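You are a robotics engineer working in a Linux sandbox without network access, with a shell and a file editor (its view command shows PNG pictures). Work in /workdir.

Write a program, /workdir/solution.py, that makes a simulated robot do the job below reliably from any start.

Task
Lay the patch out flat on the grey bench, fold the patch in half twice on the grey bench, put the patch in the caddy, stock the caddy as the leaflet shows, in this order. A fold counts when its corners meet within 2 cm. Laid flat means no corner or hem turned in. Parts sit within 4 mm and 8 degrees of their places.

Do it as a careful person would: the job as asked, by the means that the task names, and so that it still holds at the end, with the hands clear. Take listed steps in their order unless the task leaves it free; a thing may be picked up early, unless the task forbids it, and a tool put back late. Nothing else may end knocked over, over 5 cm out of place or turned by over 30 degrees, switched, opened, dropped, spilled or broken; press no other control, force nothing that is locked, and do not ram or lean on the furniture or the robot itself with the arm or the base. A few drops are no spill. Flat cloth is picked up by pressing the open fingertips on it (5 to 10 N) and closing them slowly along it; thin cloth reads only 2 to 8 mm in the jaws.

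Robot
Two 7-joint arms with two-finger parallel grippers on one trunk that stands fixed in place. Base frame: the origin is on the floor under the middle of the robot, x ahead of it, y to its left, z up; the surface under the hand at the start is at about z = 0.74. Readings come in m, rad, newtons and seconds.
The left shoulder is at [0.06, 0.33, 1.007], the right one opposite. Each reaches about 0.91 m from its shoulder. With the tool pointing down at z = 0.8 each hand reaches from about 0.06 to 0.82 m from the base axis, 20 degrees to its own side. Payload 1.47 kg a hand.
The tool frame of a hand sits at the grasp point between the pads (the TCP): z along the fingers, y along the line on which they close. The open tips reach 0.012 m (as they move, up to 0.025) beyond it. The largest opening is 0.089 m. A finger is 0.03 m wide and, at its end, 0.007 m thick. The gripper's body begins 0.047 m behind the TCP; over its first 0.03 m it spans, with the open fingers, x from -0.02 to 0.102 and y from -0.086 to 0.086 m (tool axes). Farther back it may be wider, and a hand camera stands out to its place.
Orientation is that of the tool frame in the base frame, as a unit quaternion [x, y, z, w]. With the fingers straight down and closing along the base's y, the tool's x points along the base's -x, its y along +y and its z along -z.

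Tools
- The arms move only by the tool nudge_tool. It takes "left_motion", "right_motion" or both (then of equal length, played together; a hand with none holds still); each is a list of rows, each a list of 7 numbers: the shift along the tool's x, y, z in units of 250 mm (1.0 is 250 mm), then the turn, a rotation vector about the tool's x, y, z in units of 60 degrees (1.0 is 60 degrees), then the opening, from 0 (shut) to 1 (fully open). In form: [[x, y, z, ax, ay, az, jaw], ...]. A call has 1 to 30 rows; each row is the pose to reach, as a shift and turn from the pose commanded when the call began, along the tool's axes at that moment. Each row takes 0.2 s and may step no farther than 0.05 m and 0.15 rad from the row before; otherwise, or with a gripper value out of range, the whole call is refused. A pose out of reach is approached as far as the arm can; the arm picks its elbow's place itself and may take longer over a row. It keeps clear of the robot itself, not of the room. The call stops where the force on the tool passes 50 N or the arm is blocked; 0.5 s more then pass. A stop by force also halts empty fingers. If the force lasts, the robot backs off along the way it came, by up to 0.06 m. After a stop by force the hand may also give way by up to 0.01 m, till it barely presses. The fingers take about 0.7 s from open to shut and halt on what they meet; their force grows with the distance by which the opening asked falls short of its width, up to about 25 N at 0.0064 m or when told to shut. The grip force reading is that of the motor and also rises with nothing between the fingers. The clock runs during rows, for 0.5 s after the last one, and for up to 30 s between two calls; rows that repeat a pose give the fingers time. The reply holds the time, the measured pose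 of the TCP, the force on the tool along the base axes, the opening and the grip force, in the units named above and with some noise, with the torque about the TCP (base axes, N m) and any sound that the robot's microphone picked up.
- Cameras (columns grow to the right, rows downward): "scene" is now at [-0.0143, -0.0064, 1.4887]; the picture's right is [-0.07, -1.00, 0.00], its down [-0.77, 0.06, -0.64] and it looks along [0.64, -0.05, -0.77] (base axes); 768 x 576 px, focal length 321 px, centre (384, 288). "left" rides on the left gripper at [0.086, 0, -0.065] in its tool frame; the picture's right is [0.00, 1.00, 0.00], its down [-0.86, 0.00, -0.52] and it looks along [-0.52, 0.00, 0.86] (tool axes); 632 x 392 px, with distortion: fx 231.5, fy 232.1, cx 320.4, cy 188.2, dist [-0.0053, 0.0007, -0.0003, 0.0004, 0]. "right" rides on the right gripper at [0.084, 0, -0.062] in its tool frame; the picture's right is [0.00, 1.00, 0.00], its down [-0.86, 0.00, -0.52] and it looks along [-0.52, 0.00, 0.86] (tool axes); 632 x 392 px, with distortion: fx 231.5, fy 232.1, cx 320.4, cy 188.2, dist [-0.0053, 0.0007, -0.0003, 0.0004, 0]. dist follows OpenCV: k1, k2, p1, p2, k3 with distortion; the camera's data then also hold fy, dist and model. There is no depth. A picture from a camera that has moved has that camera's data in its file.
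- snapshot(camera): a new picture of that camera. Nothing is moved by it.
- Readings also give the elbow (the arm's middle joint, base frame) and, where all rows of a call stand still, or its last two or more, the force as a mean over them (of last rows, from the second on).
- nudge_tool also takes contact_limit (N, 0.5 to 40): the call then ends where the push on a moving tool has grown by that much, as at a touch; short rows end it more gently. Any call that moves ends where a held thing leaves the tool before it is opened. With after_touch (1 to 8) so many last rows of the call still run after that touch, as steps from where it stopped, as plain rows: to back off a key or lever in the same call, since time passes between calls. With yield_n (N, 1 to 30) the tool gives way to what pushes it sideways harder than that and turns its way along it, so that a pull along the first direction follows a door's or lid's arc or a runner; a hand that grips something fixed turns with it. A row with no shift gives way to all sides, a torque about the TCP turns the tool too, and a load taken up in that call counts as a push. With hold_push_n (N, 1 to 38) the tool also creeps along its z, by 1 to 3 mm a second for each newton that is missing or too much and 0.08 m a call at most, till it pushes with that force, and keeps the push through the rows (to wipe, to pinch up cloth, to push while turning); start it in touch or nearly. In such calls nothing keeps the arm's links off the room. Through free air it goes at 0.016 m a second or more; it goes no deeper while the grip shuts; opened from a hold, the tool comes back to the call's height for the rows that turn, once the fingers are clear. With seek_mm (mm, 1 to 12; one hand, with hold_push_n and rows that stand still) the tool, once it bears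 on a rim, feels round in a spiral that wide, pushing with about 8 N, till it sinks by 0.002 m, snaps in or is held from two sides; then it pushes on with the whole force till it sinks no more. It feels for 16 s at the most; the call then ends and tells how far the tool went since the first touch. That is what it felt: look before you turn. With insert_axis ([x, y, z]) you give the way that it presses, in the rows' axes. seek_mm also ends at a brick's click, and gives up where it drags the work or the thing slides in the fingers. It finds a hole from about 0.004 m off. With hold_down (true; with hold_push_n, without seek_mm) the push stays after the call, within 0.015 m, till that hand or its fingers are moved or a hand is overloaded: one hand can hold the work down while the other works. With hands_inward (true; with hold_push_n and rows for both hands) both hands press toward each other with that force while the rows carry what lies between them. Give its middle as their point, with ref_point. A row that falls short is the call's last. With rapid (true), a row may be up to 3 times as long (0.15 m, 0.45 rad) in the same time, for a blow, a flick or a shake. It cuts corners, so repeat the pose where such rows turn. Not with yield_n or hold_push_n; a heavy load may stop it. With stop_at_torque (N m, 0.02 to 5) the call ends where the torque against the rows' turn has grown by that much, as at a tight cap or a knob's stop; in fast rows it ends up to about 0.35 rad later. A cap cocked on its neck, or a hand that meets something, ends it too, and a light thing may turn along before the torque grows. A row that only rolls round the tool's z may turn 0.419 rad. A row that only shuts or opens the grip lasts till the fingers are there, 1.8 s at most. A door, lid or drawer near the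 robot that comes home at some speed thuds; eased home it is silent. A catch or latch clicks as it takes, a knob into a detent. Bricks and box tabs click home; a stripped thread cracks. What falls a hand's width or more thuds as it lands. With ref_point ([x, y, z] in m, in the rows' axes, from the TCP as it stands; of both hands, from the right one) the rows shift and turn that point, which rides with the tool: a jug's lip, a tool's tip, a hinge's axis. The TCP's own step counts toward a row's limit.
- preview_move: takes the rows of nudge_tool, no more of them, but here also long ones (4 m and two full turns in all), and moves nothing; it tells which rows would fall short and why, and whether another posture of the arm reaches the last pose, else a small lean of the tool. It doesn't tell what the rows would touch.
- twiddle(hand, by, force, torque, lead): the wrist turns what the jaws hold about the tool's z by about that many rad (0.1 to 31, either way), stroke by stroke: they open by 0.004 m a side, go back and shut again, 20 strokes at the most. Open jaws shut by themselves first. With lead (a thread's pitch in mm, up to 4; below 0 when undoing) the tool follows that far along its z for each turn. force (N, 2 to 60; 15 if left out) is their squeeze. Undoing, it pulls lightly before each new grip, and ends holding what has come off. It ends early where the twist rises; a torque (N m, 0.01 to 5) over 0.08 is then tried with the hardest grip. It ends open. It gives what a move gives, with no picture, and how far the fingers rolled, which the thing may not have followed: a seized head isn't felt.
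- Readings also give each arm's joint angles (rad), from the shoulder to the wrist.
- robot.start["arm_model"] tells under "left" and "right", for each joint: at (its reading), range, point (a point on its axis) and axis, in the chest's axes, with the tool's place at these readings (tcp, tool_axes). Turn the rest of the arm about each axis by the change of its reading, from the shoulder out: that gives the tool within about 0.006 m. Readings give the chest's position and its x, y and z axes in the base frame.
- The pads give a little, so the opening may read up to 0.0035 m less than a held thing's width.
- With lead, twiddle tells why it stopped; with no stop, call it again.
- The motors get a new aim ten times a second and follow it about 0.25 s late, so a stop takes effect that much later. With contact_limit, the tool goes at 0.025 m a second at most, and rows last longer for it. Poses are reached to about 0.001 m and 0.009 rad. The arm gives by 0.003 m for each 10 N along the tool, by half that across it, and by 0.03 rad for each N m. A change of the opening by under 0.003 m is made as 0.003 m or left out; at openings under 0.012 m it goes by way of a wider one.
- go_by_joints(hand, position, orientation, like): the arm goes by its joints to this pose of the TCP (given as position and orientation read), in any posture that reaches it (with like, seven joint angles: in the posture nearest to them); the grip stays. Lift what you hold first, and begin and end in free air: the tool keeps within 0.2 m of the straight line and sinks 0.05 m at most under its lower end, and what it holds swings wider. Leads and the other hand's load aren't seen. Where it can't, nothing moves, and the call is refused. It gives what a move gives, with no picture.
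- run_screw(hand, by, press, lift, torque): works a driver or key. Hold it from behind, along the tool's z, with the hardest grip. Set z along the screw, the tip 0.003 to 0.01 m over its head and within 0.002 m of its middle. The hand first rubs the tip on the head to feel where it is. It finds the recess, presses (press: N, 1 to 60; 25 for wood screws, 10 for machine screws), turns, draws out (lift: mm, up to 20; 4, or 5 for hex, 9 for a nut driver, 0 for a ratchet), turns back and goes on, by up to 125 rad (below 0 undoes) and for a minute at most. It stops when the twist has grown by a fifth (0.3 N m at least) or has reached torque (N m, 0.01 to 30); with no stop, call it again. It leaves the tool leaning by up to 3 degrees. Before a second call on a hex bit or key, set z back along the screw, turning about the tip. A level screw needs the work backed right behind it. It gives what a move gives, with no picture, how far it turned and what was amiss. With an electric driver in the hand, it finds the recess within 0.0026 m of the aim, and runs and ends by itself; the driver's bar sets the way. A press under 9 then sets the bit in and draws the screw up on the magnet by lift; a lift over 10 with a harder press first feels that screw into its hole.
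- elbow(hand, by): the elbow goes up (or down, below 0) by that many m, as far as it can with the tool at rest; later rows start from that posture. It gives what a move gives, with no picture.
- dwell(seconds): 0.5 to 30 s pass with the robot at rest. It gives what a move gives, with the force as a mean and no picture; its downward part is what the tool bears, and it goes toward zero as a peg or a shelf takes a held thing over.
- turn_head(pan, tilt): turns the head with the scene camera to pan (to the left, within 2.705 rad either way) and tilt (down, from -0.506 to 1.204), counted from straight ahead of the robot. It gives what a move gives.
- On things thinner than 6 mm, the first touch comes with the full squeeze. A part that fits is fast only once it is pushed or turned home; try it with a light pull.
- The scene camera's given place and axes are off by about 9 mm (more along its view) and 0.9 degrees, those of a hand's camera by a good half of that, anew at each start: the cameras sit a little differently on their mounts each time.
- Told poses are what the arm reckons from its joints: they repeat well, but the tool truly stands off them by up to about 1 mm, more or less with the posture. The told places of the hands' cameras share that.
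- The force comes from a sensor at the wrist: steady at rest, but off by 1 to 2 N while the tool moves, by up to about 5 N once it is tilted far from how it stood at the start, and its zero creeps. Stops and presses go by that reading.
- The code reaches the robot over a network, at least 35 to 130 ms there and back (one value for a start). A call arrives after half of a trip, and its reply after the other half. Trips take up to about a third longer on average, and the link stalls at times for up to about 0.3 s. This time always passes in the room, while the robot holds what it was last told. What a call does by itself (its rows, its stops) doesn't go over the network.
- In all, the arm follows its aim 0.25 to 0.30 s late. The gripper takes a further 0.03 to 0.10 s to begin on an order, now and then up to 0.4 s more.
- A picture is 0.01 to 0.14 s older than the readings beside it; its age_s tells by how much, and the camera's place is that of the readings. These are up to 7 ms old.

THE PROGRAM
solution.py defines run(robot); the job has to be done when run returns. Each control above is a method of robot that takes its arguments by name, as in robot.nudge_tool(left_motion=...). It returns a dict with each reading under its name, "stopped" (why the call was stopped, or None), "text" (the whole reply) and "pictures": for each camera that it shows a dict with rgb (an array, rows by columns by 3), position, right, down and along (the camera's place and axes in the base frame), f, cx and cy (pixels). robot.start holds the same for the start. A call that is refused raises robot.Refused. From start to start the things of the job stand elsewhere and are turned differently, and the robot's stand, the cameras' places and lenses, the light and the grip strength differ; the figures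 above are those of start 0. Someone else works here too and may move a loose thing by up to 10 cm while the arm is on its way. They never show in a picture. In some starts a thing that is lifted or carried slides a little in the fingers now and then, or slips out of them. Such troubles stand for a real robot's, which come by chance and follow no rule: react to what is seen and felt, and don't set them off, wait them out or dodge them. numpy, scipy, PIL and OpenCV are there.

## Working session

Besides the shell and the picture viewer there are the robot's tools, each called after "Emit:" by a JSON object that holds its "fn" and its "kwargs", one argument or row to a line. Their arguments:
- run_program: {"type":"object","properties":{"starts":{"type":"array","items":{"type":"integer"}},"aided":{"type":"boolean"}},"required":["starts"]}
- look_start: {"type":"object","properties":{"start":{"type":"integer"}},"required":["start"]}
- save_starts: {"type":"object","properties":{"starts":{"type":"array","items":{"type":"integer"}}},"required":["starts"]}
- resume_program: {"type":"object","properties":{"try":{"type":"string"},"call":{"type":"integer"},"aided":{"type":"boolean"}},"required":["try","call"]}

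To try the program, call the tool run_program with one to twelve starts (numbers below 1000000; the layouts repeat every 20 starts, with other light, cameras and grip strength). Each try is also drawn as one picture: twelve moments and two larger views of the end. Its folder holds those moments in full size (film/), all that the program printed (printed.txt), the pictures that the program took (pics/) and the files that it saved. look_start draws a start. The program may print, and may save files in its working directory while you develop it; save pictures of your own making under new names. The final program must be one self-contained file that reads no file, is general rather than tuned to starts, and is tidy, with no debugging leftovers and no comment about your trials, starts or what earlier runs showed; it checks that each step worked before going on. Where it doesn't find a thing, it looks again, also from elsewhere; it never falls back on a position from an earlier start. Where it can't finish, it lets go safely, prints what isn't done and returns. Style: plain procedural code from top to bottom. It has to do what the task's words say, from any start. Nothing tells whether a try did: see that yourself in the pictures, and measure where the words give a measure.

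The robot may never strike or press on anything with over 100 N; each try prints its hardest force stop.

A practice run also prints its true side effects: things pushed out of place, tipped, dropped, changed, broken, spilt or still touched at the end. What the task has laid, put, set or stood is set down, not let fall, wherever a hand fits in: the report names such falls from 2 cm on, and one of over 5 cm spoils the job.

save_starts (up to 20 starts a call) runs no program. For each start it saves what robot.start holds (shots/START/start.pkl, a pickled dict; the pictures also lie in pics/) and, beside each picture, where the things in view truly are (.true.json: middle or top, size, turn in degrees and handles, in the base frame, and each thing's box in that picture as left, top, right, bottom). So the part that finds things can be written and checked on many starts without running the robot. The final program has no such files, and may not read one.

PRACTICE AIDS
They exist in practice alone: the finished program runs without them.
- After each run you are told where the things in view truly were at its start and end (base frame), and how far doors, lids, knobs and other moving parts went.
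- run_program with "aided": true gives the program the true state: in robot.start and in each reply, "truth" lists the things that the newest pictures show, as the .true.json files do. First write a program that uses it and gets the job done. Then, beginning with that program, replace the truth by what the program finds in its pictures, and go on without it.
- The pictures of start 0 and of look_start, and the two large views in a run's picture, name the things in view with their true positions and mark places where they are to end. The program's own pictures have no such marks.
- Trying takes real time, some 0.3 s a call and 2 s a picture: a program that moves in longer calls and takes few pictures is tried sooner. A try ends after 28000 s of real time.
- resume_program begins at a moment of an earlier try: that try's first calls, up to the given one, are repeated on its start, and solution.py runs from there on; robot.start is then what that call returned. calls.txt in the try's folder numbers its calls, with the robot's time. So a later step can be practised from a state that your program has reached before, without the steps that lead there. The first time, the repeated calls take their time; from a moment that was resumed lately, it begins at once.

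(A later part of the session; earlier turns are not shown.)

```bash
cd /workdir; ls dev; cat dev/core.py; cat dev/hands.py; cat dev/mk.sh dev/show.sh
```

```text
base0.py
cal007.pkl
calib.py
cloth.py
core.py
dbg.py
exp1.py
exp10.py
exp11.py
exp12.py
exp13.py
exp2.py
exp3.py
exp4.py
exp5.py
exp6.py
exp7.py
exp8.py
exp9.py
hands.py
kin.py
km.py
mk.sh
mont.py
show.sh
t_cal.py
t_edge.py
import numpy as np
import cv2
from scipy import ndimage, optimize, sparse
from scipy.spatial.transform import Rotation

SHOULDER = {"left": np.array([0.06, 0.33]), "right": np.array([0.06, -0.33])}
JAW_MAX = 0.0887
SHOULDER_Z = 1.007
state = {"reading": None, "pose": {}, "bench_z": 0.74, "mount": {"left": np.zeros(6), "right": np.zeros(6), "scene": np.zeros(6)}}


def unit(degrees):
    return np.array([np.cos(np.radians(degrees)), np.sin(np.radians(degrees))])


def bearing(v):
    return np.degrees(np.arctan2(v[1], v[0]))


def wrap(degrees, period=360.0):
    return (degrees + period / 2) % period - period / 2


def pose(xy, z, heading, jaw, lean=(0.0, 0.0)):
    """A hand's pose: TCP, heading of the camera side, lean of the fingers (degrees), opening (m)."""
    return np.array([xy[0], xy[1], z, heading, lean[0], lean[1], jaw], float)


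def rotation(p):
    tip = Rotation.from_rotvec([p[5], -p[4], 0.0], degrees=True)
    return tip * Rotation.from_euler("xz", [180.0, p[3]], degrees=True)


def azimuth(hand, xy):
    return bearing(np.asarray(xy[:2]) - SHOULDER[hand])


def measured(hand):
    """The pose that the hand reads, with the opening that it was last told."""
    reading, told = state["reading"], state["pose"][hand]
    turn = Rotation.from_quat(reading[hand + "_orientation"])
    z = turn.apply([0, 0, 1.0])
    lean = np.degrees(np.arccos(np.clip(-z[2], -1, 1))) * z[:2] / max(np.hypot(z[0], z[1]), 1e-9)
    x = (Rotation.from_rotvec([-lean[1], lean[0], 0.0], degrees=True) * turn).apply([1.0, 0, 0])
    return np.array([*reading[hand + "_position"], told[3] + wrap(bearing(x) - told[3]), *lean, told[6]])


def changed(p, **new):
    q = p.copy()
    places = {"xy": slice(0, 2), "z": 2, "heading": 3, "lean": slice(4, 6), "jaw": 6}
    for name, value in new.items():
        q[places[name]] = value
    return q


def rows_for(hand, poses):
    here = measured(hand)
    back = rotation(here).inv()
    return [[*(back.apply(p[:3] - here[:3]) / 0.25), *((back * rotation(p)).as_rotvec(degrees=True) / 60),
             float(np.clip(p[6] / JAW_MAX, 0, 1))] for p in poses]


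def move(robot, paths, step=0.045, turn=0.135, **options):
    """Takes one hand or both through their lists of poses. True if they got there."""
    paths = {hand: [measured(hand)] + list(path) for hand, path in paths.items()}
    fine = {hand: [] for hand in paths}
    for k in range(1, len(next(iter(paths.values())))):
        count = 1
        for path in paths.values():
            d = path[k] - path[k - 1]
            angle = np.radians(np.hypot(d[4], d[5]) + abs(d[3]))
            count = max(count, int(np.ceil(max(np.linalg.norm(d[:3]) / step, angle / turn))))
        for hand, path in paths.items():
            fine[hand] += [path[k - 1] + (path[k] - path[k - 1]) * (i + 1) / count for i in range(count)]
    total = len(next(iter(fine.values())))
    for first in range(0, total, 30):
        rows = {hand + "_motion": rows_for(hand, poses[first:first + 30]) for hand, poses in fine.items()}
        state["reading"] = robot.nudge_tool(**rows, **options)
        for hand, poses in fine.items():
            state["pose"][hand] = poses[first:first + 30][-1]
        trace(paths)
        if state["reading"]["stopped"] or "out of reach" in state["reading"]["text"]:
            return False
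    return True


def tips_beyond_tcp(jaw):
    return 0.012 + 0.013 * (1 - (jaw / JAW_MAX) ** 2)


def settle_posture(robot, hand, p):
    """Goes by the joints to a pose, with the elbow up and the wrist's turn in mid range."""
    sign = -1 if hand == "left" else 1
    az = azimuth(hand, p)
    like = [sign * np.radians(az), -0.1, 0.0, 1.95, 0.0, 1.3, -sign * np.radians(p[3] - az)]
    state["reading"] = robot.go_by_joints(hand=hand, position=[float(v) for v in p[:3]],
                                          orientation=[float(v) for v in rotation(p).as_quat()],
                                          like=[float(v) for v in like])
    state["pose"][hand] = changed(p, jaw=state["pose"][hand][6])
    trace([hand])


def project(cam, points):
    d = np.asarray(points, float) - cam["position"]
    depth = np.maximum(d @ cam["along"], 1e-3)
    x, y = d @ cam["right"] / depth, d @ cam["down"] / depth
    if "dist" in cam:
        k1, k2, p1, p2, _ = cam["dist"]
        r2 = np.minimum(x * x + y * y, 4.0)
        gain = 1 + k1 * r2 + k2 * r2 * r2
        x, y = (x * gain + 2 * p1 * x * y + p2 * (r2 + 2 * x * x), y * gain + 2 * p2 * x * y + p1 * (r2 + 2 * y * y))
    return np.stack([cam["cx"] + cam["f"] * x, cam["cy"] + cam.get("fy", cam["f"]) * y], -1)


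def plan_view(cam, origin, shape, pitch, z, image=None):
    """The picture as seen on the level plane z: rows run along the base's x, columns along its y."""
    x, y = np.meshgrid(origin[0] + pitch * np.arange(shape[0]), origin[1] + pitch * np.arange(shape[1]), indexing="ij")
    uv = project(cam, np.stack([x, y, np.full(x.shape, z)], -1)).astype(np.float32)
    return cv2.remap(cam["rgb"] if image is None else image, uv[..., 0], uv[..., 1], cv2.INTER_LINEAR)


def snapshot(robot, camera):
    reply = robot.snapshot(camera=camera)
    state["truth"] = reply.get("truth")
    return remounted(reply["pictures"][camera], state["mount"][camera])


def wrist_span(hand, p):
    """How far the wrist stands from the shoulder at this pose."""
    z = rotation(p).apply([0, 0, 1.0])
    v = p[:3] - 0.247 * z - [*SHOULDER[hand], SHOULDER_Z]
    return np.hypot(v @ z, np.linalg.norm(np.cross(v, z)) - 0.076)


def tips_at(hand, xy, height, heading, jaw, lean=(0.0, 0.0), level=False):
    """The pose with the fingertips over xy, so high above the bench. The hand leans out as far as its reach asks;
    with level, only in the way that keeps both tips equally high."""
    out = unit(azimuth(hand, xy))
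    if level:
        out = unit(heading) * np.sign(unit(heading) @ out)
    for extra in range(0, 62, 2):
        p = pose(xy, state["bench_z"] + height, heading, jaw, np.asarray(lean) + extra * out)
        x, y, z = rotation(p).as_matrix().T
        p[:3] -= tips_beyond_tcp(jaw) * z
        p[2] += 0.015 * abs(x[2]) + (jaw / 2 + 0.007) * abs(y[2])
        if wrist_span(hand, p) < 0.632:
            break
    return p


def look(robot, hand, p):
    """Takes the hand to a pose, lets it come to rest and takes a picture."""
    move(robot, {hand: [p, p, p]})
    return snapshot(robot, hand)


def pinch(robot, grasps):
    """Pinches the cloth. For each hand: the place, the heading, the opening, and the shift while it shuts."""
    for heights, step in (((0.16, 0.08), 0.045), ((0.025, 0.007), 0.025)):
        move(robot, {hand: [tips_at(hand, xy, height, heading, jaw, level=True) for height in heights]
                     for hand, (xy, heading, jaw, _) in grasps.items()}, step=step)
    for hand in grasps:
        move(robot, {hand: [measured(hand)] * 3}, hold_push_n=6)
    for hand, (_, _, jaw, shift) in grasps.items():
        p, count = measured(hand), int(jaw / 0.006)
        rows = [changed(p, jaw=jaw * (1 - k / count), xy=p[:2] + np.multiply(shift, k / count), heading=p[3] + 0.3 * (k % 2))
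                for k in range(1, count + 1)]
        move(robot, {hand: rows + rows[-1:] * 3}, hold_push_n=7)
    for hand in grasps: keep('pinch', snapshot(robot, hand))
    move(robot, {hand: [changed(measured(hand), z=measured(hand)[2] + 0.03)] for hand in grasps})
    return all(holds(hand) for hand in grasps)


def tips_of(hand):
    p = measured(hand)
    return p[:3] + tips_beyond_tcp(p[6]) * rotation(p).apply([0, 0, 1.0])


def let_go(robot, hands, jaw=0.045):
    move(robot, {hand: [changed(measured(hand), jaw=jaw)] for hand in hands})
    move(robot, {hand: [changed(measured(hand), z=state["bench_z"] + 0.2)] for hand in hands})


def carry(robot, stations, lean=(0.0, 0.0), step=0.045, **options):
    """Takes both hands along, as they stand to each other. A station: the middle between them, the height,
    the bearing from the right hand to the left and the span."""
    line = bearing(tips_of("left") - tips_of("right"))
    paths = {}
    for hand, side in (("left", 0.5), ("right", -0.5)):
        heading = measured(hand)[3] - line
        paths[hand] = [tips_at(hand, np.add(xy, side * span * unit(turn)), height, heading + turn, 0, lean, level=height < 0.03)
                       for xy, height, turn, span in stations]
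    return move(robot, paths, step=step, **options)


def span_now():
    return np.linalg.norm((tips_of("left") - tips_of("right"))[:2])


def middle_now():
    return (tips_of("left") + tips_of("right"))[:2] / 2
#!/bin/bash
cd /workdir; cat dev/core.py dev/calib.py dev/cloth.py dev/hands.py dev/dbg.py dev/$1.py > solution.py; echo "$2" >> solution.py
#!/bin/bash
# show.sh rundir cols
python3 /workdir/dev/km.py /tmp/m.png ${2:-5} 0.9 crop=120,0,520,330 $1/k*; cut -c1-330 $1/log.txt | sed 's/q\[[^]]*\]*//g' | grep -E -A1 'GAPS|STRETCH|pinch|hang' | cut -c1-160 | grep -v '^--'
```

```bash
cd /workdir; cat dev/cloth.py; cat dev/dbg.py; cat dev/calib.py
```

```text
SIDE = 0.30
PITCH = 0.001


def greenness(rgb):
    """Colour of each pixel against the bench's grey: log of green over red and of green over blue."""
    logs = np.log(cv2.GaussianBlur(rgb, (0, 0), 0.7).astype(np.float32) + 4)
    a, b = logs[..., 1] - logs[..., 0], logs[..., 1] - logs[..., 2]
    grey = (np.abs(a) < 0.3) & (np.abs(b) < 0.3) & (rgb[..., 1] > 65)
    return a - np.median(a[grey]), b - np.median(b[grey])


def cloth_pixels(rgb):
    a, b = greenness(rgb)
    green = ndimage.binary_opening((a > 0.03) & (a + b > 0.26) & (b > 0.1) & (rgb[..., 1] > 18), iterations=1)
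    labels, count = ndimage.label(green)
    if not count:
        return green
    blob = labels == 1 + np.argmax(np.bincount(labels.ravel())[1:])
    return ndimage.binary_fill_holes(blob | ndimage.binary_closing(blob, iterations=3))


def hidden_pixels(cam):
    """The rim of a hand camera's picture and the part that the open fingers cover."""
    hidden = np.ones(cam["rgb"].shape[:2], np.uint8)
    clear = [(3, 3), (628, 3), (628, 330), (520, 330), (440, 222), (385, 222), (385, 335), (255, 335), (255, 222),
             (200, 222), (120, 330), (3, 330)]
    return cv2.fillPoly(hidden, [np.array(clear)], 0).astype(bool)


def outline_of(cam, z):
    """The patch's outline on the level z, anticlockwise, and whether the picture shows all of it."""
    pixels = cloth_pixels(cam["rgb"])
    if pixels.sum() < 400:
        return None, False
    origin = cam["position"][:2] - 0.55
    plan = plan_view(cam, origin, (1100, 1100), PITCH, z, cv2.GaussianBlur(pixels.astype(np.float32), (0, 0), 0.7)) > 0.5
    contours = cv2.findContours(plan.astype(np.uint8), cv2.RETR_EXTERNAL, cv2.CHAIN_APPROX_NONE)[0]
    if not contours:
        return None, False
    outline = origin + PITCH * max(contours, key=cv2.contourArea)[:, 0, ::-1]
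    if cv2.contourArea(outline.astype(np.float32), True) < 0:
        outline = outline[::-1]
    return outline, not (pixels & hidden_pixels(cam)).any()


def area_of(outline):
    return cv2.contourArea(outline.astype(np.float32))


def middle_of(outline):
    m = cv2.moments((outline * 1000).astype(np.float32))
    return np.array([m["m10"], m["m01"]]) / m["m00"] / 1000


def inside(outline, xy):
    """How far a point lies inside the outline (below 0: outside)."""
    return cv2.pointPolygonTest(outline.astype(np.float32), (float(xy[0]), float(xy[1])), True)


def see_patch(robot, near, label, height=0.46):
    """Looks down on the patch with the left hand, again from elsewhere till all of it is in view."""
    near = np.array(near, float)
    for attempt in range(4):
        cam = look(robot, "left", pose(near - [0.095, 0], state["bench_z"] + height - 0.093, 0, JAW_MAX, (22, 0)))
        keep(label, cam)
        outline, whole = outline_of(cam, state["bench_z"] + 0.003)
        if whole:
            return outline
        if outline is not None:
            near = (outline.min(0) + outline.max(0)) / 2 - [0.02, 0]
        height = min(height + 0.05, 0.56)
    return outline


def pinch(robot, grasps, force=7):
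    """Pinches the cloth with one hand or both; grasps holds each hand's place, heading and opening."""
    move(robot, {hand: [tips_at(hand, xy, height, heading, jaw, level=True) for height in (0.16, 0.09)]
                 for hand, (xy, heading, jaw) in grasps.items()})
    move(robot, {hand: [tips_at(hand, xy, height, heading, jaw, level=True) for height in (0.02, 0.006)]
                 for hand, (xy, heading, jaw) in grasps.items()}, step=0.025)
    rows = {}
    for hand, (_, _, jaw) in grasps.items():
        p = measured(hand)
        rows[hand] = [p] + [changed(p, jaw=jaw * max(1 - k / 8, 0), heading=p[3] + 0.3 * (k % 2)) for k in range(1, 11)]
    move(robot, rows, hold_push_n=force)
    for hand in grasps: keep('pinch', snapshot(robot, hand))
    move(robot, {hand: [changed(measured(hand), z=measured(hand)[2] + 0.03)] for hand in grasps})
    return all(holds(hand) for hand in grasps)


def holds(hand):
    return state["reading"][hand + "_gripper_width"] > 0.0008


def let_go(robot, hands):
    move(robot, {hand: [changed(measured(hand), jaw=0.05)] for hand in hands})
    move(robot, {hand: [changed(measured(hand), z=state["bench_z"] + 0.2)] for hand in hands})


def park_right(robot):
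    move(robot, {"right": [pose([state["front"] + 0.1, state["right_limit"] - 0.25], 1.02, 45, 0.06)]})


def hang_and_trail(robot, outline):
    """Lifts the patch by its most outstanding point and trails it down on the bench."""
    middle = middle_of(outline)
    tip = outline[np.argmax(np.linalg.norm(outline - middle, axis=1) + 0.3 * (outline[:, 1] - middle[1]))]
    near_tip = outline[np.abs(np.linalg.norm(outline - tip, axis=1) - 0.05) < 0.004].mean(0)
    out = unit(bearing(tip - near_tip))
    xy = tip - 0.035 * out
    heading = azimuth("left", xy) + wrap(bearing(out) - azimuth("left", xy), 180)
    if not pinch(robot, {"left": (xy, heading, 0.07)}):
        return let_go(robot, ["left"])
    start, way = np.array([state["front"] + 0.07, state["right_limit"] + 0.06]), unit(52)
    move(robot, {"left": [tips_at("left", middle, 0.25, heading, 0), tips_at("left", middle, 0.46, heading, 0),
                          tips_at("left", start, 0.46, heading, 0)]})
    move(robot, {"left": [tips_at("left", start + way * ahead, height, heading, 0)
                          for ahead, height in ((-0.01, 0.42), (0.04, 0.35), (0.25, 0.15), (0.42, 0.012))]}, step=0.035)
    let_go(robot, ["left"])


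def vertices_of(outline):
    hull = cv2.convexHull(outline.astype(np.float32))
    points = cv2.approxPolyDP(hull, 0.009, True)[:, 0].astype(float)
    return points if cv2.contourArea(points.astype(np.float32), True) > 0 else points[::-1]


def corner_angle(outline, vertex, reach=0.06):
    """The angle that the outline makes at a vertex, between points so far from it."""
    k = np.argmin(np.linalg.norm(outline - vertex, axis=1))
    arms = []
    for ring in (np.roll(outline, -k, 0), np.roll(outline, -k - 1, 0)[::-1]):
        far = np.linalg.norm(ring - vertex, axis=1)
        arms.append(ring[np.argmax(far > reach)] - ring[np.argmax(far > 0.2 * reach)])
    return abs(wrap(bearing(arms[0]) - bearing(arms[1])))


def grasp_near(outline, vertex, along, inward, jaw):
    """Where to pinch so as to hold an edge by its end."""
    foot = vertex + 0.022 * along
    depths = np.arange(-0.01, 0.1, 0.002)
    on = depths[[inside(outline, foot + d * inward) > 0 for d in depths]]
    if not len(on):
        return foot
    return foot + inward * min(on[0] + jaw / 2 + 0.008, (on[0] + on[-1]) / 2)


def best_edge(outline, jaw=0.056):
    """The edge of the outline that is most like a whole hem, among those that both hands reach."""
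    points, best = vertices_of(outline), None
    for k in range(len(points)):
        for skip in (1, 2):
            a, b = points[k], points[(k + skip) % len(points)]
            length, along = np.linalg.norm(b - a), unit(bearing(b - a))
            inward = np.array([-along[1], along[0]])
            if not 0.17 < length < 0.38:
                continue
            bulge = -np.min((outline - a) @ inward)
            ends = [(grasp_near(outline, a, along, inward, jaw), corner_angle(outline, a)),
                    (grasp_near(outline, b, -along, inward, jaw), corner_angle(outline, b))]
            unlike = abs(length - SIDE) / 0.02 + sum(abs(angle - 90) / 15 for _, angle in ends) + bulge / 0.008
            for (right, right_angle), (left, left_angle) in (ends, ends[::-1]):
                heading = bearing(left - right)
                lean = np.hypot(*tips_at("right", right, 0.16, heading, jaw, level=True)[4:6])
                if not 10 < heading < 140 or abs(heading - azimuth("left", left)) > 160 or lean > 36:
                    continue
                cost = unlike + lean / 12 + abs(heading - 90) / 60
                log('  edge', np.round(right,3), np.round(left,3), 'len %.3f'%length, round(right_angle), round(left_angle), 'bulge %.3f'%bulge, 'lean', lean.round(), 'cost %.1f'%cost, 'unlike %.1f'%unlike)
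                if best is None or cost < best["cost"]:
                    best = dict(cost=cost, hem=unlike < 4, right=right, left=left, heading=heading, jaw=jaw,
                                length=length, outward=-inward, overhang_right=right_angle > left_angle)
    return best


def both_at(right_xy, span, height, heading=90.0, jaw=0.0, lean=(0.0, 0.0)):
    """Poses for two hands that hold an edge of that span between them."""
    return {"right": tips_at("right", right_xy, height, heading, jaw, lean),
            "left": tips_at("left", right_xy + span * unit(heading), height, heading, jaw, lean)}


def carry(robot, stations, step=0.045):
    return move(robot, {hand: [s[hand] for s in stations] for hand in ("left", "right")}, step=step)


def lay_by_edge(robot, edge):
    """Lifts the patch by two ends of an edge and draws it down on the bench."""
    heading, jaw = edge["heading"], edge["jaw"]
    if not pinch(robot, {hand: (edge[hand], heading, jaw) for hand in ("left", "right")}):
        return let_go(robot, ["left", "right"])
    span, front = np.linalg.norm(edge["left"] - edge["right"]), state["front"]
    spare = 0 if edge["hem"] else np.clip(0.42 - edge["length"], 0, 0.12) * (0.8 if edge["overhang_right"] else 0.2)
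    y = state["right_limit"] + 0.022 + spare
    towards = edge["hem"] and edge["outward"] @ unit(heading + 90) > 0
    way, x = (-1, front + 0.385) if towards else (1, front + 0.03)
    drop = SIDE - jaw
    over = edge["right"] - 0.1 * edge["outward"]
    carry(robot, [both_at(over, span, 0.2, heading), both_at(np.array([x - way * -0.04, y]), span, drop + 0.07),
                  both_at(np.array([x, y]), span, drop + 0.05)])
    keep('hang', snapshot(robot, 'scene'))
    carry(robot, [both_at(np.array([x + way * ahead, y]), span, height)
                  for ahead, height in ((0, drop + 0.05), (0.03, drop), (0.16, 0.5 * drop), (drop + 0.04, 0.03), (drop + 0.055, 0.008))], step=0.035)
    keep('laid', snapshot(robot, 'scene'))
    if edge["hem"]:
        rows = {}
        for hand in ("left", "right"):
            p = measured(hand)
            rows[hand] = [p] + [changed(p, jaw=(jaw + 0.01) * k / 8, xy=p[:2] + [way * (jaw + 0.01) * k / 16, 0]) for k in range(1, 9)]
            rows[hand] += rows[hand][-1:] * 2
        move(robot, rows, hold_push_n=4)
        for hand in rows: keep('open', snapshot(robot, hand))
        move(robot, {hand: [changed(measured(hand), z=state["bench_z"] + 0.2)] for hand in rows})
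    else:
        let_go(robot, ["left", "right"])


def box_of(outline):
    """Corners (anticlockwise) of the smallest rectangle round the outline."""
    box = cv2.boxPoints(cv2.minAreaRect((outline * 1000).astype(np.float32))).astype(float) / 1000
    return box if cv2.contourArea(box.astype(np.float32), True) > 0 else box[::-1]


def lies_flat(outline):
    box = box_of(outline)
    gaps = [-inside(outline, corner) for corner in box]
    sides = np.linalg.norm(box - np.roll(box, 1, 0), axis=1)
    log('flat?', 'area %.4f'%area_of(outline), np.round(sides,3), np.round(gaps,3))
    return area_of(outline) > 0.94 * SIDE ** 2 and max(gaps) < 0.018


def lay_flat(robot, near):
    work = np.array([state["front"] + 0.2, state["right_limit"] + 0.19])
    outline = see_patch(robot, near, 'heap')
    for attempt in range(5):
        if lies_flat(outline):
            return outline
        edge = best_edge(outline) if area_of(outline) > 0.3 * SIDE ** 2 and attempt else None
        if edge is None:
            hang_and_trail(robot, outline)
        else:
            lay_by_edge(robot, edge)
            park_right(robot)
        outline = see_patch(robot, work, 'state')
    return outline if lies_flat(outline) else None

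import time, pickle, os
_T0=time.time()
def log(*a):
    with open('log.txt','a') as f: print(*a,file=f)
def trace(hands):
    r=state['reading']
    extra=[l for l in r['text'].split('\n') if not l.startswith(('left_','right_','chest','head','clock')) and 'joints allow' not in l]
    log('%6.1f (%5.0f)'%(r['clock'],time.time()-_T0), r['stopped'] or '', *[f"{h[0]} {np.round(measured(h)[:3],4).tolist()} {np.round(measured(h)[3:6]).tolist()} F{r[h+'_force']} w{r[h+'_gripper_width']} g{r[h+'_grip_force']} q{np.round(r[h+'_joint angles'],1).tolist()}" for h in hands], *extra)
def truth(name='patch'):
    for t in state.get('truth') or []:
        if t['name']==name: return t
_N=[0]
def keep(label,cam):
    t=truth()
    _N[0]+=1
    log('PIC',_N[0],label,t and (t['own_corners'],t['lies_open'],t['top_z']))
    pickle.dump({'cam':cam,'truth':state.get('truth'),'label':label},open('k%03d_%s.pkl'%(_N[0],label),'wb'))
def begin(robot):
    state['reading']=robot.start
    state['truth']=robot.start.get('truth')
    for h in ('left','right'):
        r=robot.start
        sign = -1 if h == "left" else 1
        q=r[h+'_joint angles']
        state['pose'][h]=pose(r[h+'_position'],0,azimuth(h,r[h+'_position'])-sign*np.degrees(q[6]), 0.0 if r[h+'_grip_force']>10 else r[h+'_gripper_width'])
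        state['pose'][h]=measured(h)


def rays(cam, uv):
    """Unit rays through pixels, in the camera's own axes (right, down, along)."""
    matrix = np.array([[cam["f"], 0, cam["cx"]], [0, cam.get("fy", cam["f"]), cam["cy"]], [0, 0, 1.0]])
    xy = cv2.undistortPoints(np.asarray(uv, float).reshape(-1, 1, 2), matrix, np.asarray(cam.get("dist", np.zeros(5)), float))
    v = np.column_stack([xy.reshape(-1, 2), np.ones(len(xy))])
    return v / np.linalg.norm(v, axis=1, keepdims=True)


def axes(cam):
    return np.array([cam["right"], cam["down"], cam["along"]])


def remounted(cam, error):
    """The camera's data with the error of its mount (shift and turn, in its own axes) taken out."""
    right, down, along = Rotation.from_rotvec(error[3:]).as_matrix().T @ axes(cam)
    return dict(cam, position=cam["position"] + error[:3] @ axes(cam), right=right, down=down, along=along)


def meeting_points(places, directions, track, count):
    """For each track, the point nearest to all of its rays."""
    across = np.eye(3) - directions[:, :, None] * directions[:, None, :]
    lhs, rhs = np.tile(1e-9 * np.eye(3), (count, 1, 1)), np.zeros((count, 3))
    np.add.at(lhs, track, across)
    np.add.at(rhs, track, np.einsum("nij,nj->ni", across, places))
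    return np.linalg.solve(lhs, rhs[..., None])[..., 0]


def mount_error(cams):
    """Finds how a hand camera sits off its told mount: the rays to a feature from all views must meet."""
    sift, view, ray, looks = cv2.SIFT_create(1500, contrastThreshold=0.012, enable_precise_upscale=True), [], [], []
    for k, cam in enumerate(cams):
        points, look = sift.detectAndCompute(cv2.cvtColor(cam["rgb"], cv2.COLOR_RGB2GRAY), None)
        small = [n for n, p in enumerate(points) if p.size < 10]
        view += [k] * len(small)
        ray.append(rays(cam, [points[n].pt for n in small]))
        looks.append(np.sqrt(look[small] / look[small].sum(1, keepdims=True)))
    view, ray, first = np.array(view), np.vstack(ray), np.cumsum([0] + [len(look) for look in looks])
    pairs = np.array([(first[i] + a.queryIdx, first[j] + a.trainIdx) for i in range(len(cams)) for j in range(i)
                      for a, b in cv2.BFMatcher().knnMatch(looks[i], looks[j], k=2) if a.distance < 0.82 * b.distance])

    def misses(error, seen, track):
        views = [remounted(cam, error) for cam in cams]
        places = np.array([v["position"] for v in views])[view[seen]]
        directions = np.einsum("nk,nkl->nl", ray[seen], np.array([axes(v) for v in views])[view[seen]])
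        reach = meeting_points(places, directions, track, track.max() + 1)[track] - places
        depth = np.maximum(np.sum(reach * directions, 1), 1e-3)
        return cams[0]["f"] * (reach / depth[:, None] - directions), depth

    def worst(error, seen, track):
        miss, depth = misses(error, seen, track)
        size = np.where((depth > 0.12) & (depth < 2.5), np.linalg.norm(miss, axis=1), np.inf)
        return ndimage.maximum(size, track, track)

    error, prior = np.zeros(6), np.array([0.005] * 3 + [0.008] * 3)
    for gate, scale in ((8.0, 1.0), (2.0, 0.4), (0.9, 0.2), (0.7, 0.2)):
        good = pairs[worst(error, pairs.ravel(), np.arange(pairs.size) // 2)[::2] < gate]
        graph = sparse.coo_matrix((np.ones(len(good)), good.T), (len(view), len(view)))
        seen = np.unique(good)
        track = np.unique(sparse.csgraph.connected_components(graph, directed=False)[1][seen], return_inverse=True)[1]
        fits = worst(error, seen, track) < 2 * gate
        seen, track = seen[fits], np.unique(track[fits], return_inverse=True)[1]
        fit = optimize.least_squares(lambda e: np.r_[misses(e, seen, track)[0].ravel(), 0.1 * e / prior], error,
                                     x_scale=prior, loss="cauchy", f_scale=scale, max_nfev=30)
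        error = fit.x
    log('mount', np.round(1000*error,1), len(seen), np.round(250*np.sqrt(np.diag(np.linalg.inv(fit.jac.T@fit.jac))),2))
    return error
```

```bash
cd /workdir; cat dev/exp12.py; cat dev/exp13.py; cat dev/exp4.py; cat dev/exp6.py; cat dev/exp9.py; cat dev/km.py
```

```text
def corners(robot):
    snapshot(robot,'scene'); return np.array(truth()['own_corners'])[:,:2]
def gaps(robot,label):
    snapshot(robot,'scene'); c=np.array(truth()['own_corners']); log('GAPS',label,np.round(1000*(c-c[2])).astype(int).tolist(),truth()['lies_open'],truth()['top_z']); return c
def lay(robot,end,line,way,L,lean,drag=0.03,low=0.010):
    span=span_now(); mid=middle_now(); now=bearing(tips_of('left')-tips_of('right')); total=L+drag+0.07
    start=end-way*total
    carry(robot,[(mid,L+0.06,now,span),(start,L+0.06,line,span)])
    carry(robot,[(start,L+0.06,line,span+0.04)],step=0.01,contact_limit=2)
    log('STRETCH',span,span_now()); span=span_now()-0.005
    gaps(robot,'hang'); keep('hang',snapshot(robot,'scene'))
    carry(robot,[(start+way*a,h,line,span) for a,h in ((0,L+0.03),(0.11,L-0.03),(0.15,0.5*L),(total-0.02,0.035),(total,low))],lean=-way*lean,step=0.03)
    gaps(robot,'laid')
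    move(robot,{h:[changed(measured(h),jaw=0.03)] for h in ('left','right')})
    move(robot,{h:[changed(measured(h),z=measured(h)[2]+0.04,xy=measured(h)[:2]+way*0.03),changed(measured(h),z=0.94,lean=(0,0))] for h in ('left','right')})
    park_right(robot)
def run(robot):
    begin(robot)
    for h in ('left','right'): state['pose'][h][6]=0.06
    state['reading']=robot.dwell(seconds=0.5)
    state['front']=0.22; state['right_limit']=0.08
    jaw=0.038
    c=corners(robot); order=np.argsort(c[:,1]); r=c[order[:2]].mean(0); l=c[order[2:]].mean(0)
    line=bearing(l-r); along=unit(line); back=-0.004*unit(line+90)
    pinch(robot,{'right':(r+0.016*along+back,line,jaw,(0,0)),'left':(l-0.016*along+back,line,jaw,(0,0))})
    lay(robot,np.array([0.42,0.25])+0.07*unit(125),35,unit(125),0.155,0)
    o=see_patch(robot,[0.42,0.25],'fold1',0.36); gaps(robot,'fold1')
    fold2(robot,o)
def fold2(robot,o):
    jaw,off,lean=V
    box=box_of(o); mid=box.mean(0); sides=box-np.roll(box,1,0); short=sides[np.argmin(np.linalg.norm(sides,axis=1))]
    line=125+wrap(bearing(short)-125,180); half=np.linalg.norm(short)/2-0.014; mid=mid-off*unit(line-90)
    log('BOX',np.linalg.norm(sides,axis=1),line)
    pinch(robot,{'right':(mid-half*unit(line),line-180,jaw,(0,0)),'left':(mid+half*unit(line),line,jaw,(0,0))})
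    lay(robot,np.array([0.50,0.25]),100,unit(10),0.145,lean,low=0.012)
    o=see_patch(robot,[0.42,0.25],'fold2',0.28); gaps(robot,'fold2')

def W(hand): return state['reading'][hand+'_gripper_width']
def shut(robot,hand,jaw,to,shift=(0,0),force=7):
    p, count = measured(hand), max(2,int(abs(jaw-to) / 0.006))
    rows = [changed(p, jaw=jaw+(to-jaw)*k/count, xy=p[:2] + np.multiply(shift, k / count), heading=p[3] + 0.3 * (k % 2)) for k in range(1, count + 1)]
    move(robot, {hand: rows + rows[-1:] * 3}, hold_push_n=force)
def run(robot):
    begin(robot)
    for h in ('left','right'): state['pose'][h][6]=0.06
    state['reading']=robot.dwell(seconds=0.5)
    move(robot,{'left':[pose([0.3,0.5],1.05,0,0.06)]})
    hand='right'; rng=np.random.default_rng(1)
    for n in range(18):
        jaw=[0.05,0.06,0.07][n%3]; deep=[0.014,0.007][n//3%2]; sh=n//6==1; force=12 if n>=12 else 7
        snapshot(robot,'scene'); c=np.array(truth()['own_corners'])[:,:2]
        a,b=c[:2].mean(0),c[2:].mean(0); u=unit(bearing(b-a)); line=bearing(u)+90; off=rng.uniform(-0.03,0.03)
        xy=(a+b)/2+unit(line)*deep+u*off; shift=u*jaw/2*sh
        move(robot,{hand:[tips_at(hand,xy,h,line-180,jaw) for h in (0.1,0.03,0.008)]})
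        move(robot,{hand:[measured(hand)]*3},hold_push_n=force)
        shut(robot,hand,jaw,0,shift,force); ws=[W(hand)]
        if W(hand)>0.005:
            p=measured(hand); move(robot,{hand:[changed(p,heading=p[3]+7),changed(p,heading=p[3]-7),p]},hold_push_n=7); ws.append(W(hand))
        if W(hand)>0.005:
            shut(robot,hand,0.009,0.02); shut(robot,hand,0.02,0); ws.append(W(hand))
        if W(hand)>0.005:
            p=measured(hand); move(robot,{hand:[changed(p,z=p[2]+0.006),changed(p,z=p[2]+0.006,jaw=0.016)]}); move(robot,{hand:[changed(p,jaw=0.016)]}); shut(robot,hand,0.016,0); ws.append(W(hand))
        snapshot(robot,'scene'); d=np.array(truth()['own_corners'])[:,:2]
        log('RES',jaw,deep,sh,force,ws,'gather top/bottom',np.round(1000*(np.linalg.norm(c[0]-c[3])-np.linalg.norm(d[0]-d[3]))),np.round(1000*(np.linalg.norm(c[1]-c[2])-np.linalg.norm(d[1]-d[2]))),'len',np.linalg.norm(c[0]-c[3]).round(3),np.linalg.norm(c[1]-c[2]).round(3))
        shut(robot,hand,0.0,jaw+0.006,-shift,force)
        move(robot,{hand:[changed(measured(hand),z=0.86)]})

def calibrate_left(robot):
    cams=[]
    for xy,z,heading,lean in [((0.32,0.28),1.10,-20,30),((0.50,0.30),1.04,-80,30),((0.45,0.10),1.05,-150,15),((0.32,-0.05),1.0,-30,35),((0.40,0.0),1.07,60,10),((0.45,0.12),0.98,0,40)]:
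        cams.append(look(robot,'left',pose(xy,z,heading,JAW_MAX,lean*unit(heading))))
        keep('calL',cams[-1])
    state['mount']['left']=mount_error(cams)

def run(robot):
    begin(robot)
    b=truth('grey bench')['top']; state['front']=b[0]-0.355
    c=truth()['centre'][:2]
    state['right_limit']=max(t['centre'][1] for t in state['truth'] if 'tilt' in t and t['name']!='leaflet')+0.06
    state['right_limit']=max(state['right_limit'],b[1]+0.12)
    settle_posture(robot,'right',pose([0.33,-0.42],1.05,20,JAW_MAX))
    settle_posture(robot,'left',pose([0.35,0.25],1.08,0,JAW_MAX))
    calibrate_left(robot)
    outline=lay_flat(robot,c)
    print('flat',outline is not None, truth()['lies_open'], state['reading']['clock'])

def corners(robot):
    snapshot(robot,'scene'); return np.array(truth()['own_corners'])[:,:2]
def run(robot):
    begin(robot)
    for h in ('left','right'): state['pose'][h][6]=0.06
    state['reading']=robot.dwell(seconds=0.5)
    state['front']=0.22; state['right_limit']=0.08
    jaw=0.036
    for mode,far,way in [('along',1,1),('along',0,-1),('perp',1,1),('perp',0,-1),('diag',1,1),('diag',0,-1),('along',1,-1),('diag',1,-1)]:
        c=corners(robot); order=np.argsort(c[:,0]); pair=c[order[2:] if far else order[:2]]; pair=pair[np.argsort(pair[:,1])]
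        line=bearing(pair[1]-pair[0]); along=unit(line); inward=unit(line+90)*(1 if far else -1)
        g={}
        for hand,k,s in (('right',0,1),('left',1,-1)):
            if mode=='along': d=s*along; xy=pair[k]+d*(jaw/2+0.009)+inward*0.012
            elif mode=='perp': d=inward; xy=pair[k]+d*(jaw/2+0.009)+s*along*0.014
            else: d=(inward+s*along)/2**.5; xy=pair[k]+d*(jaw/2+0.018)
            az=azimuth(hand,xy)
            g[hand]=(xy,30+wrap(bearing(d)+90-30,180) if hand=='right' else 20+wrap(bearing(d)+90-20,180),jaw,d*jaw/2)
        log('TRIAL',mode,far,way)
        if not pinch(robot,g):
            log('FAILED'); let_go(robot,['left','right']); continue
        span=span_now(); mid=middle_now(); y=state['right_limit']+0.18; L=0.31
        x=state['front']+(0.02 if way>0 else 0.41)
        carry(robot,[(mid+inward*0.1,0.2,line,span),([x,y],L+0.07,90,span)])
        carry(robot,[([x,y],L+0.07,90,span+0.06)],step=0.01,contact_limit=2)
        log('STRETCH',span,span_now(),state['reading']['stopped'])
        span=span_now()-0.006
        keep('hang',snapshot(robot,'scene'))
        carry(robot,[([x+way*a,y],h,90,span) for a,h in ((0,L+0.05),(0.04,L),(0.19,0.5*L),(L+0.04,0.035),(L+0.06,0.007))],step=0.035)
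        let_go(robot,['left','right'])
        park_right(robot)
        see_patch(robot,[state['front']+0.22,y],mode)

def corners(robot):
    snapshot(robot,'scene'); return np.array(truth()['own_corners'])[:,:2]
def gaps(robot,label):
    c=corners(robot); log('GAPS',label,np.round(1000*(c-c[0])).tolist(),truth()['lies_open'],truth()['top_z']); return c
def run(robot):
    begin(robot)
    for h in ('left','right'): state['pose'][h][6]=0.06
    state['reading']=robot.dwell(seconds=0.5)
    state['front']=0.22; state['right_limit']=0.08
    hand='left'; way=np.array([0,-1.0])
    o=see_patch(robot,[0.4,0.27],'start',0.33); gaps(robot,'start')
    mid=box_of(o).mean(0); xy=mid-way*0.012; L=0.14
    pinch(robot,{hand:(xy,0,0.06,(0,0))})
    end=np.array([0.42,0.17]); start=end-way*(L+0.09)
    move(robot,{hand:[tips_at(hand,xy,L+0.07,0,0),tips_at(hand,start,L+0.07,0,0)]})
    move(robot,{hand:[tips_at(hand,start+way*a,h,0,0) for a,h in ((0,L+0.05),(0.03,L),(0.12,0.5*L),(L+0.04,0.035),(L+0.09,0.014))]},step=0.03)
    let_go(robot,[hand])
    o=see_patch(robot,[0.42,0.25],'fold2',0.28); c=gaps(robot,'fold2')
    for mode,jaw in MODES:
        box=box_of(o); mid=box.mean(0); k=np.argmin(np.linalg.norm(box-c.mean(0),axis=1)); tip=box[k]; u=unit(bearing(mid-tip))
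        e1,e2=unit(bearing(box[(k+1)%4]-tip)),unit(bearing(box[k-1]-tip))
        if mode=='diag': xy=tip+u*(jaw/2+0.02); heading=wrap(bearing(u)+90,180); shift=u*jaw/2
        if mode=='cross': xy=tip+u*(jaw/2+0.012); heading=wrap(bearing(u),180); shift=(0,0)
        if mode=='e1': xy=tip+e1*(jaw/2+0.012)+e2*0.018; heading=wrap(bearing(e1)+90,180); shift=e1*jaw/2
        if mode=='e2': xy=tip+e2*(jaw/2+0.012)+e1*0.018; heading=wrap(bearing(e2)+90,180); shift=e2*jaw/2
        pinch(robot,{hand:(xy,heading,jaw,shift)})
        L=0.18; end=xy+shift; start=end+u*(L+0.06)
        move(robot,{hand:[tips_at(hand,xy+u*0.05,0.1,heading,0),tips_at(hand,xy+u*0.1,L+0.05,heading,0),tips_at(hand,start,L+0.05,heading,0)]})
        keep('hang',snapshot(robot,'left'))
        move(robot,{hand:[tips_at(hand,start-u*a,h,heading,0) for a,h in ((0,L+0.04),(0.03,L),(0.13,0.5*L),(L+0.03,0.035),(L+0.06,0.014))]},step=0.03)
        let_go(robot,[hand],jaw+0.005)
        o=see_patch(robot,[0.42,0.25],mode,0.28); c=gaps(robot,mode)
MODES=[('diag',0.05),('e1',0.05),('cross',0.045)]
import sys,glob,pickle,re,numpy as np,cv2,os
sys.path.insert(0,'/workdir/dev')
from core import project
# usage: km.py out cols scale [crop=l,t,r,b] files...
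out,cols,sc=sys.argv[1],int(sys.argv[2]),float(sys.argv[3]); fs=sys.argv[4:]
crop=(0,0,632,392)
if fs[0].startswith('crop='): crop=tuple(map(int,fs[0][5:].split(',')));fs=fs[1:]
w,h=int((crop[2]-crop[0])*sc),int((crop[3]-crop[1])*sc)
W=np.zeros((((len(fs)+cols-1)//cols)*h,cols*w,3),np.uint8)
for i,f in enumerate(fs):
    d=pickle.load(open(f,'rb'));cam=d['cam'];im=cam['rgb'].copy()
    off=np.array([68,40]) if im.shape[0]==576 else np.array([0,0])
    im=im[off[1]:off[1]+392,off[0]:off[0]+632][crop[1]:crop[3],crop[0]:crop[2]]
    im=cv2.resize(im,(w,h),interpolation=cv2.INTER_CUBIC if sc>1 else cv2.INTER_AREA)
    txt=re.search(r'start(\d+)',f).group(1)+' '+os.path.basename(f)[1:-4]
    for t in d['truth'] or []:
        if t['name']=='patch':
            txt+=' %.2f'%t['lies_open']
            for k,uv in enumerate((project(cam,t['own_corners'])-off-crop[:2])*sc):
                if np.abs(uv).max()<5000:
                    cv2.circle(im,tuple(int(v) for v in uv),2,(255,0,0),-1);cv2.putText(im,str(k),(int(uv[0])+3,int(uv[1])-3),0,0.4,(255,255,0),1)
    cv2.putText(im,txt,(3,12),0,0.45,(0,0,0),3);cv2.putText(im,txt,(3,12),0,0.45,(255,255,0),1)
    W[(i//cols)*h:(i//cols+1)*h,(i%cols)*w:(i%cols+1)*w]=im
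cv2.imwrite(out,W[...,::-1])
```

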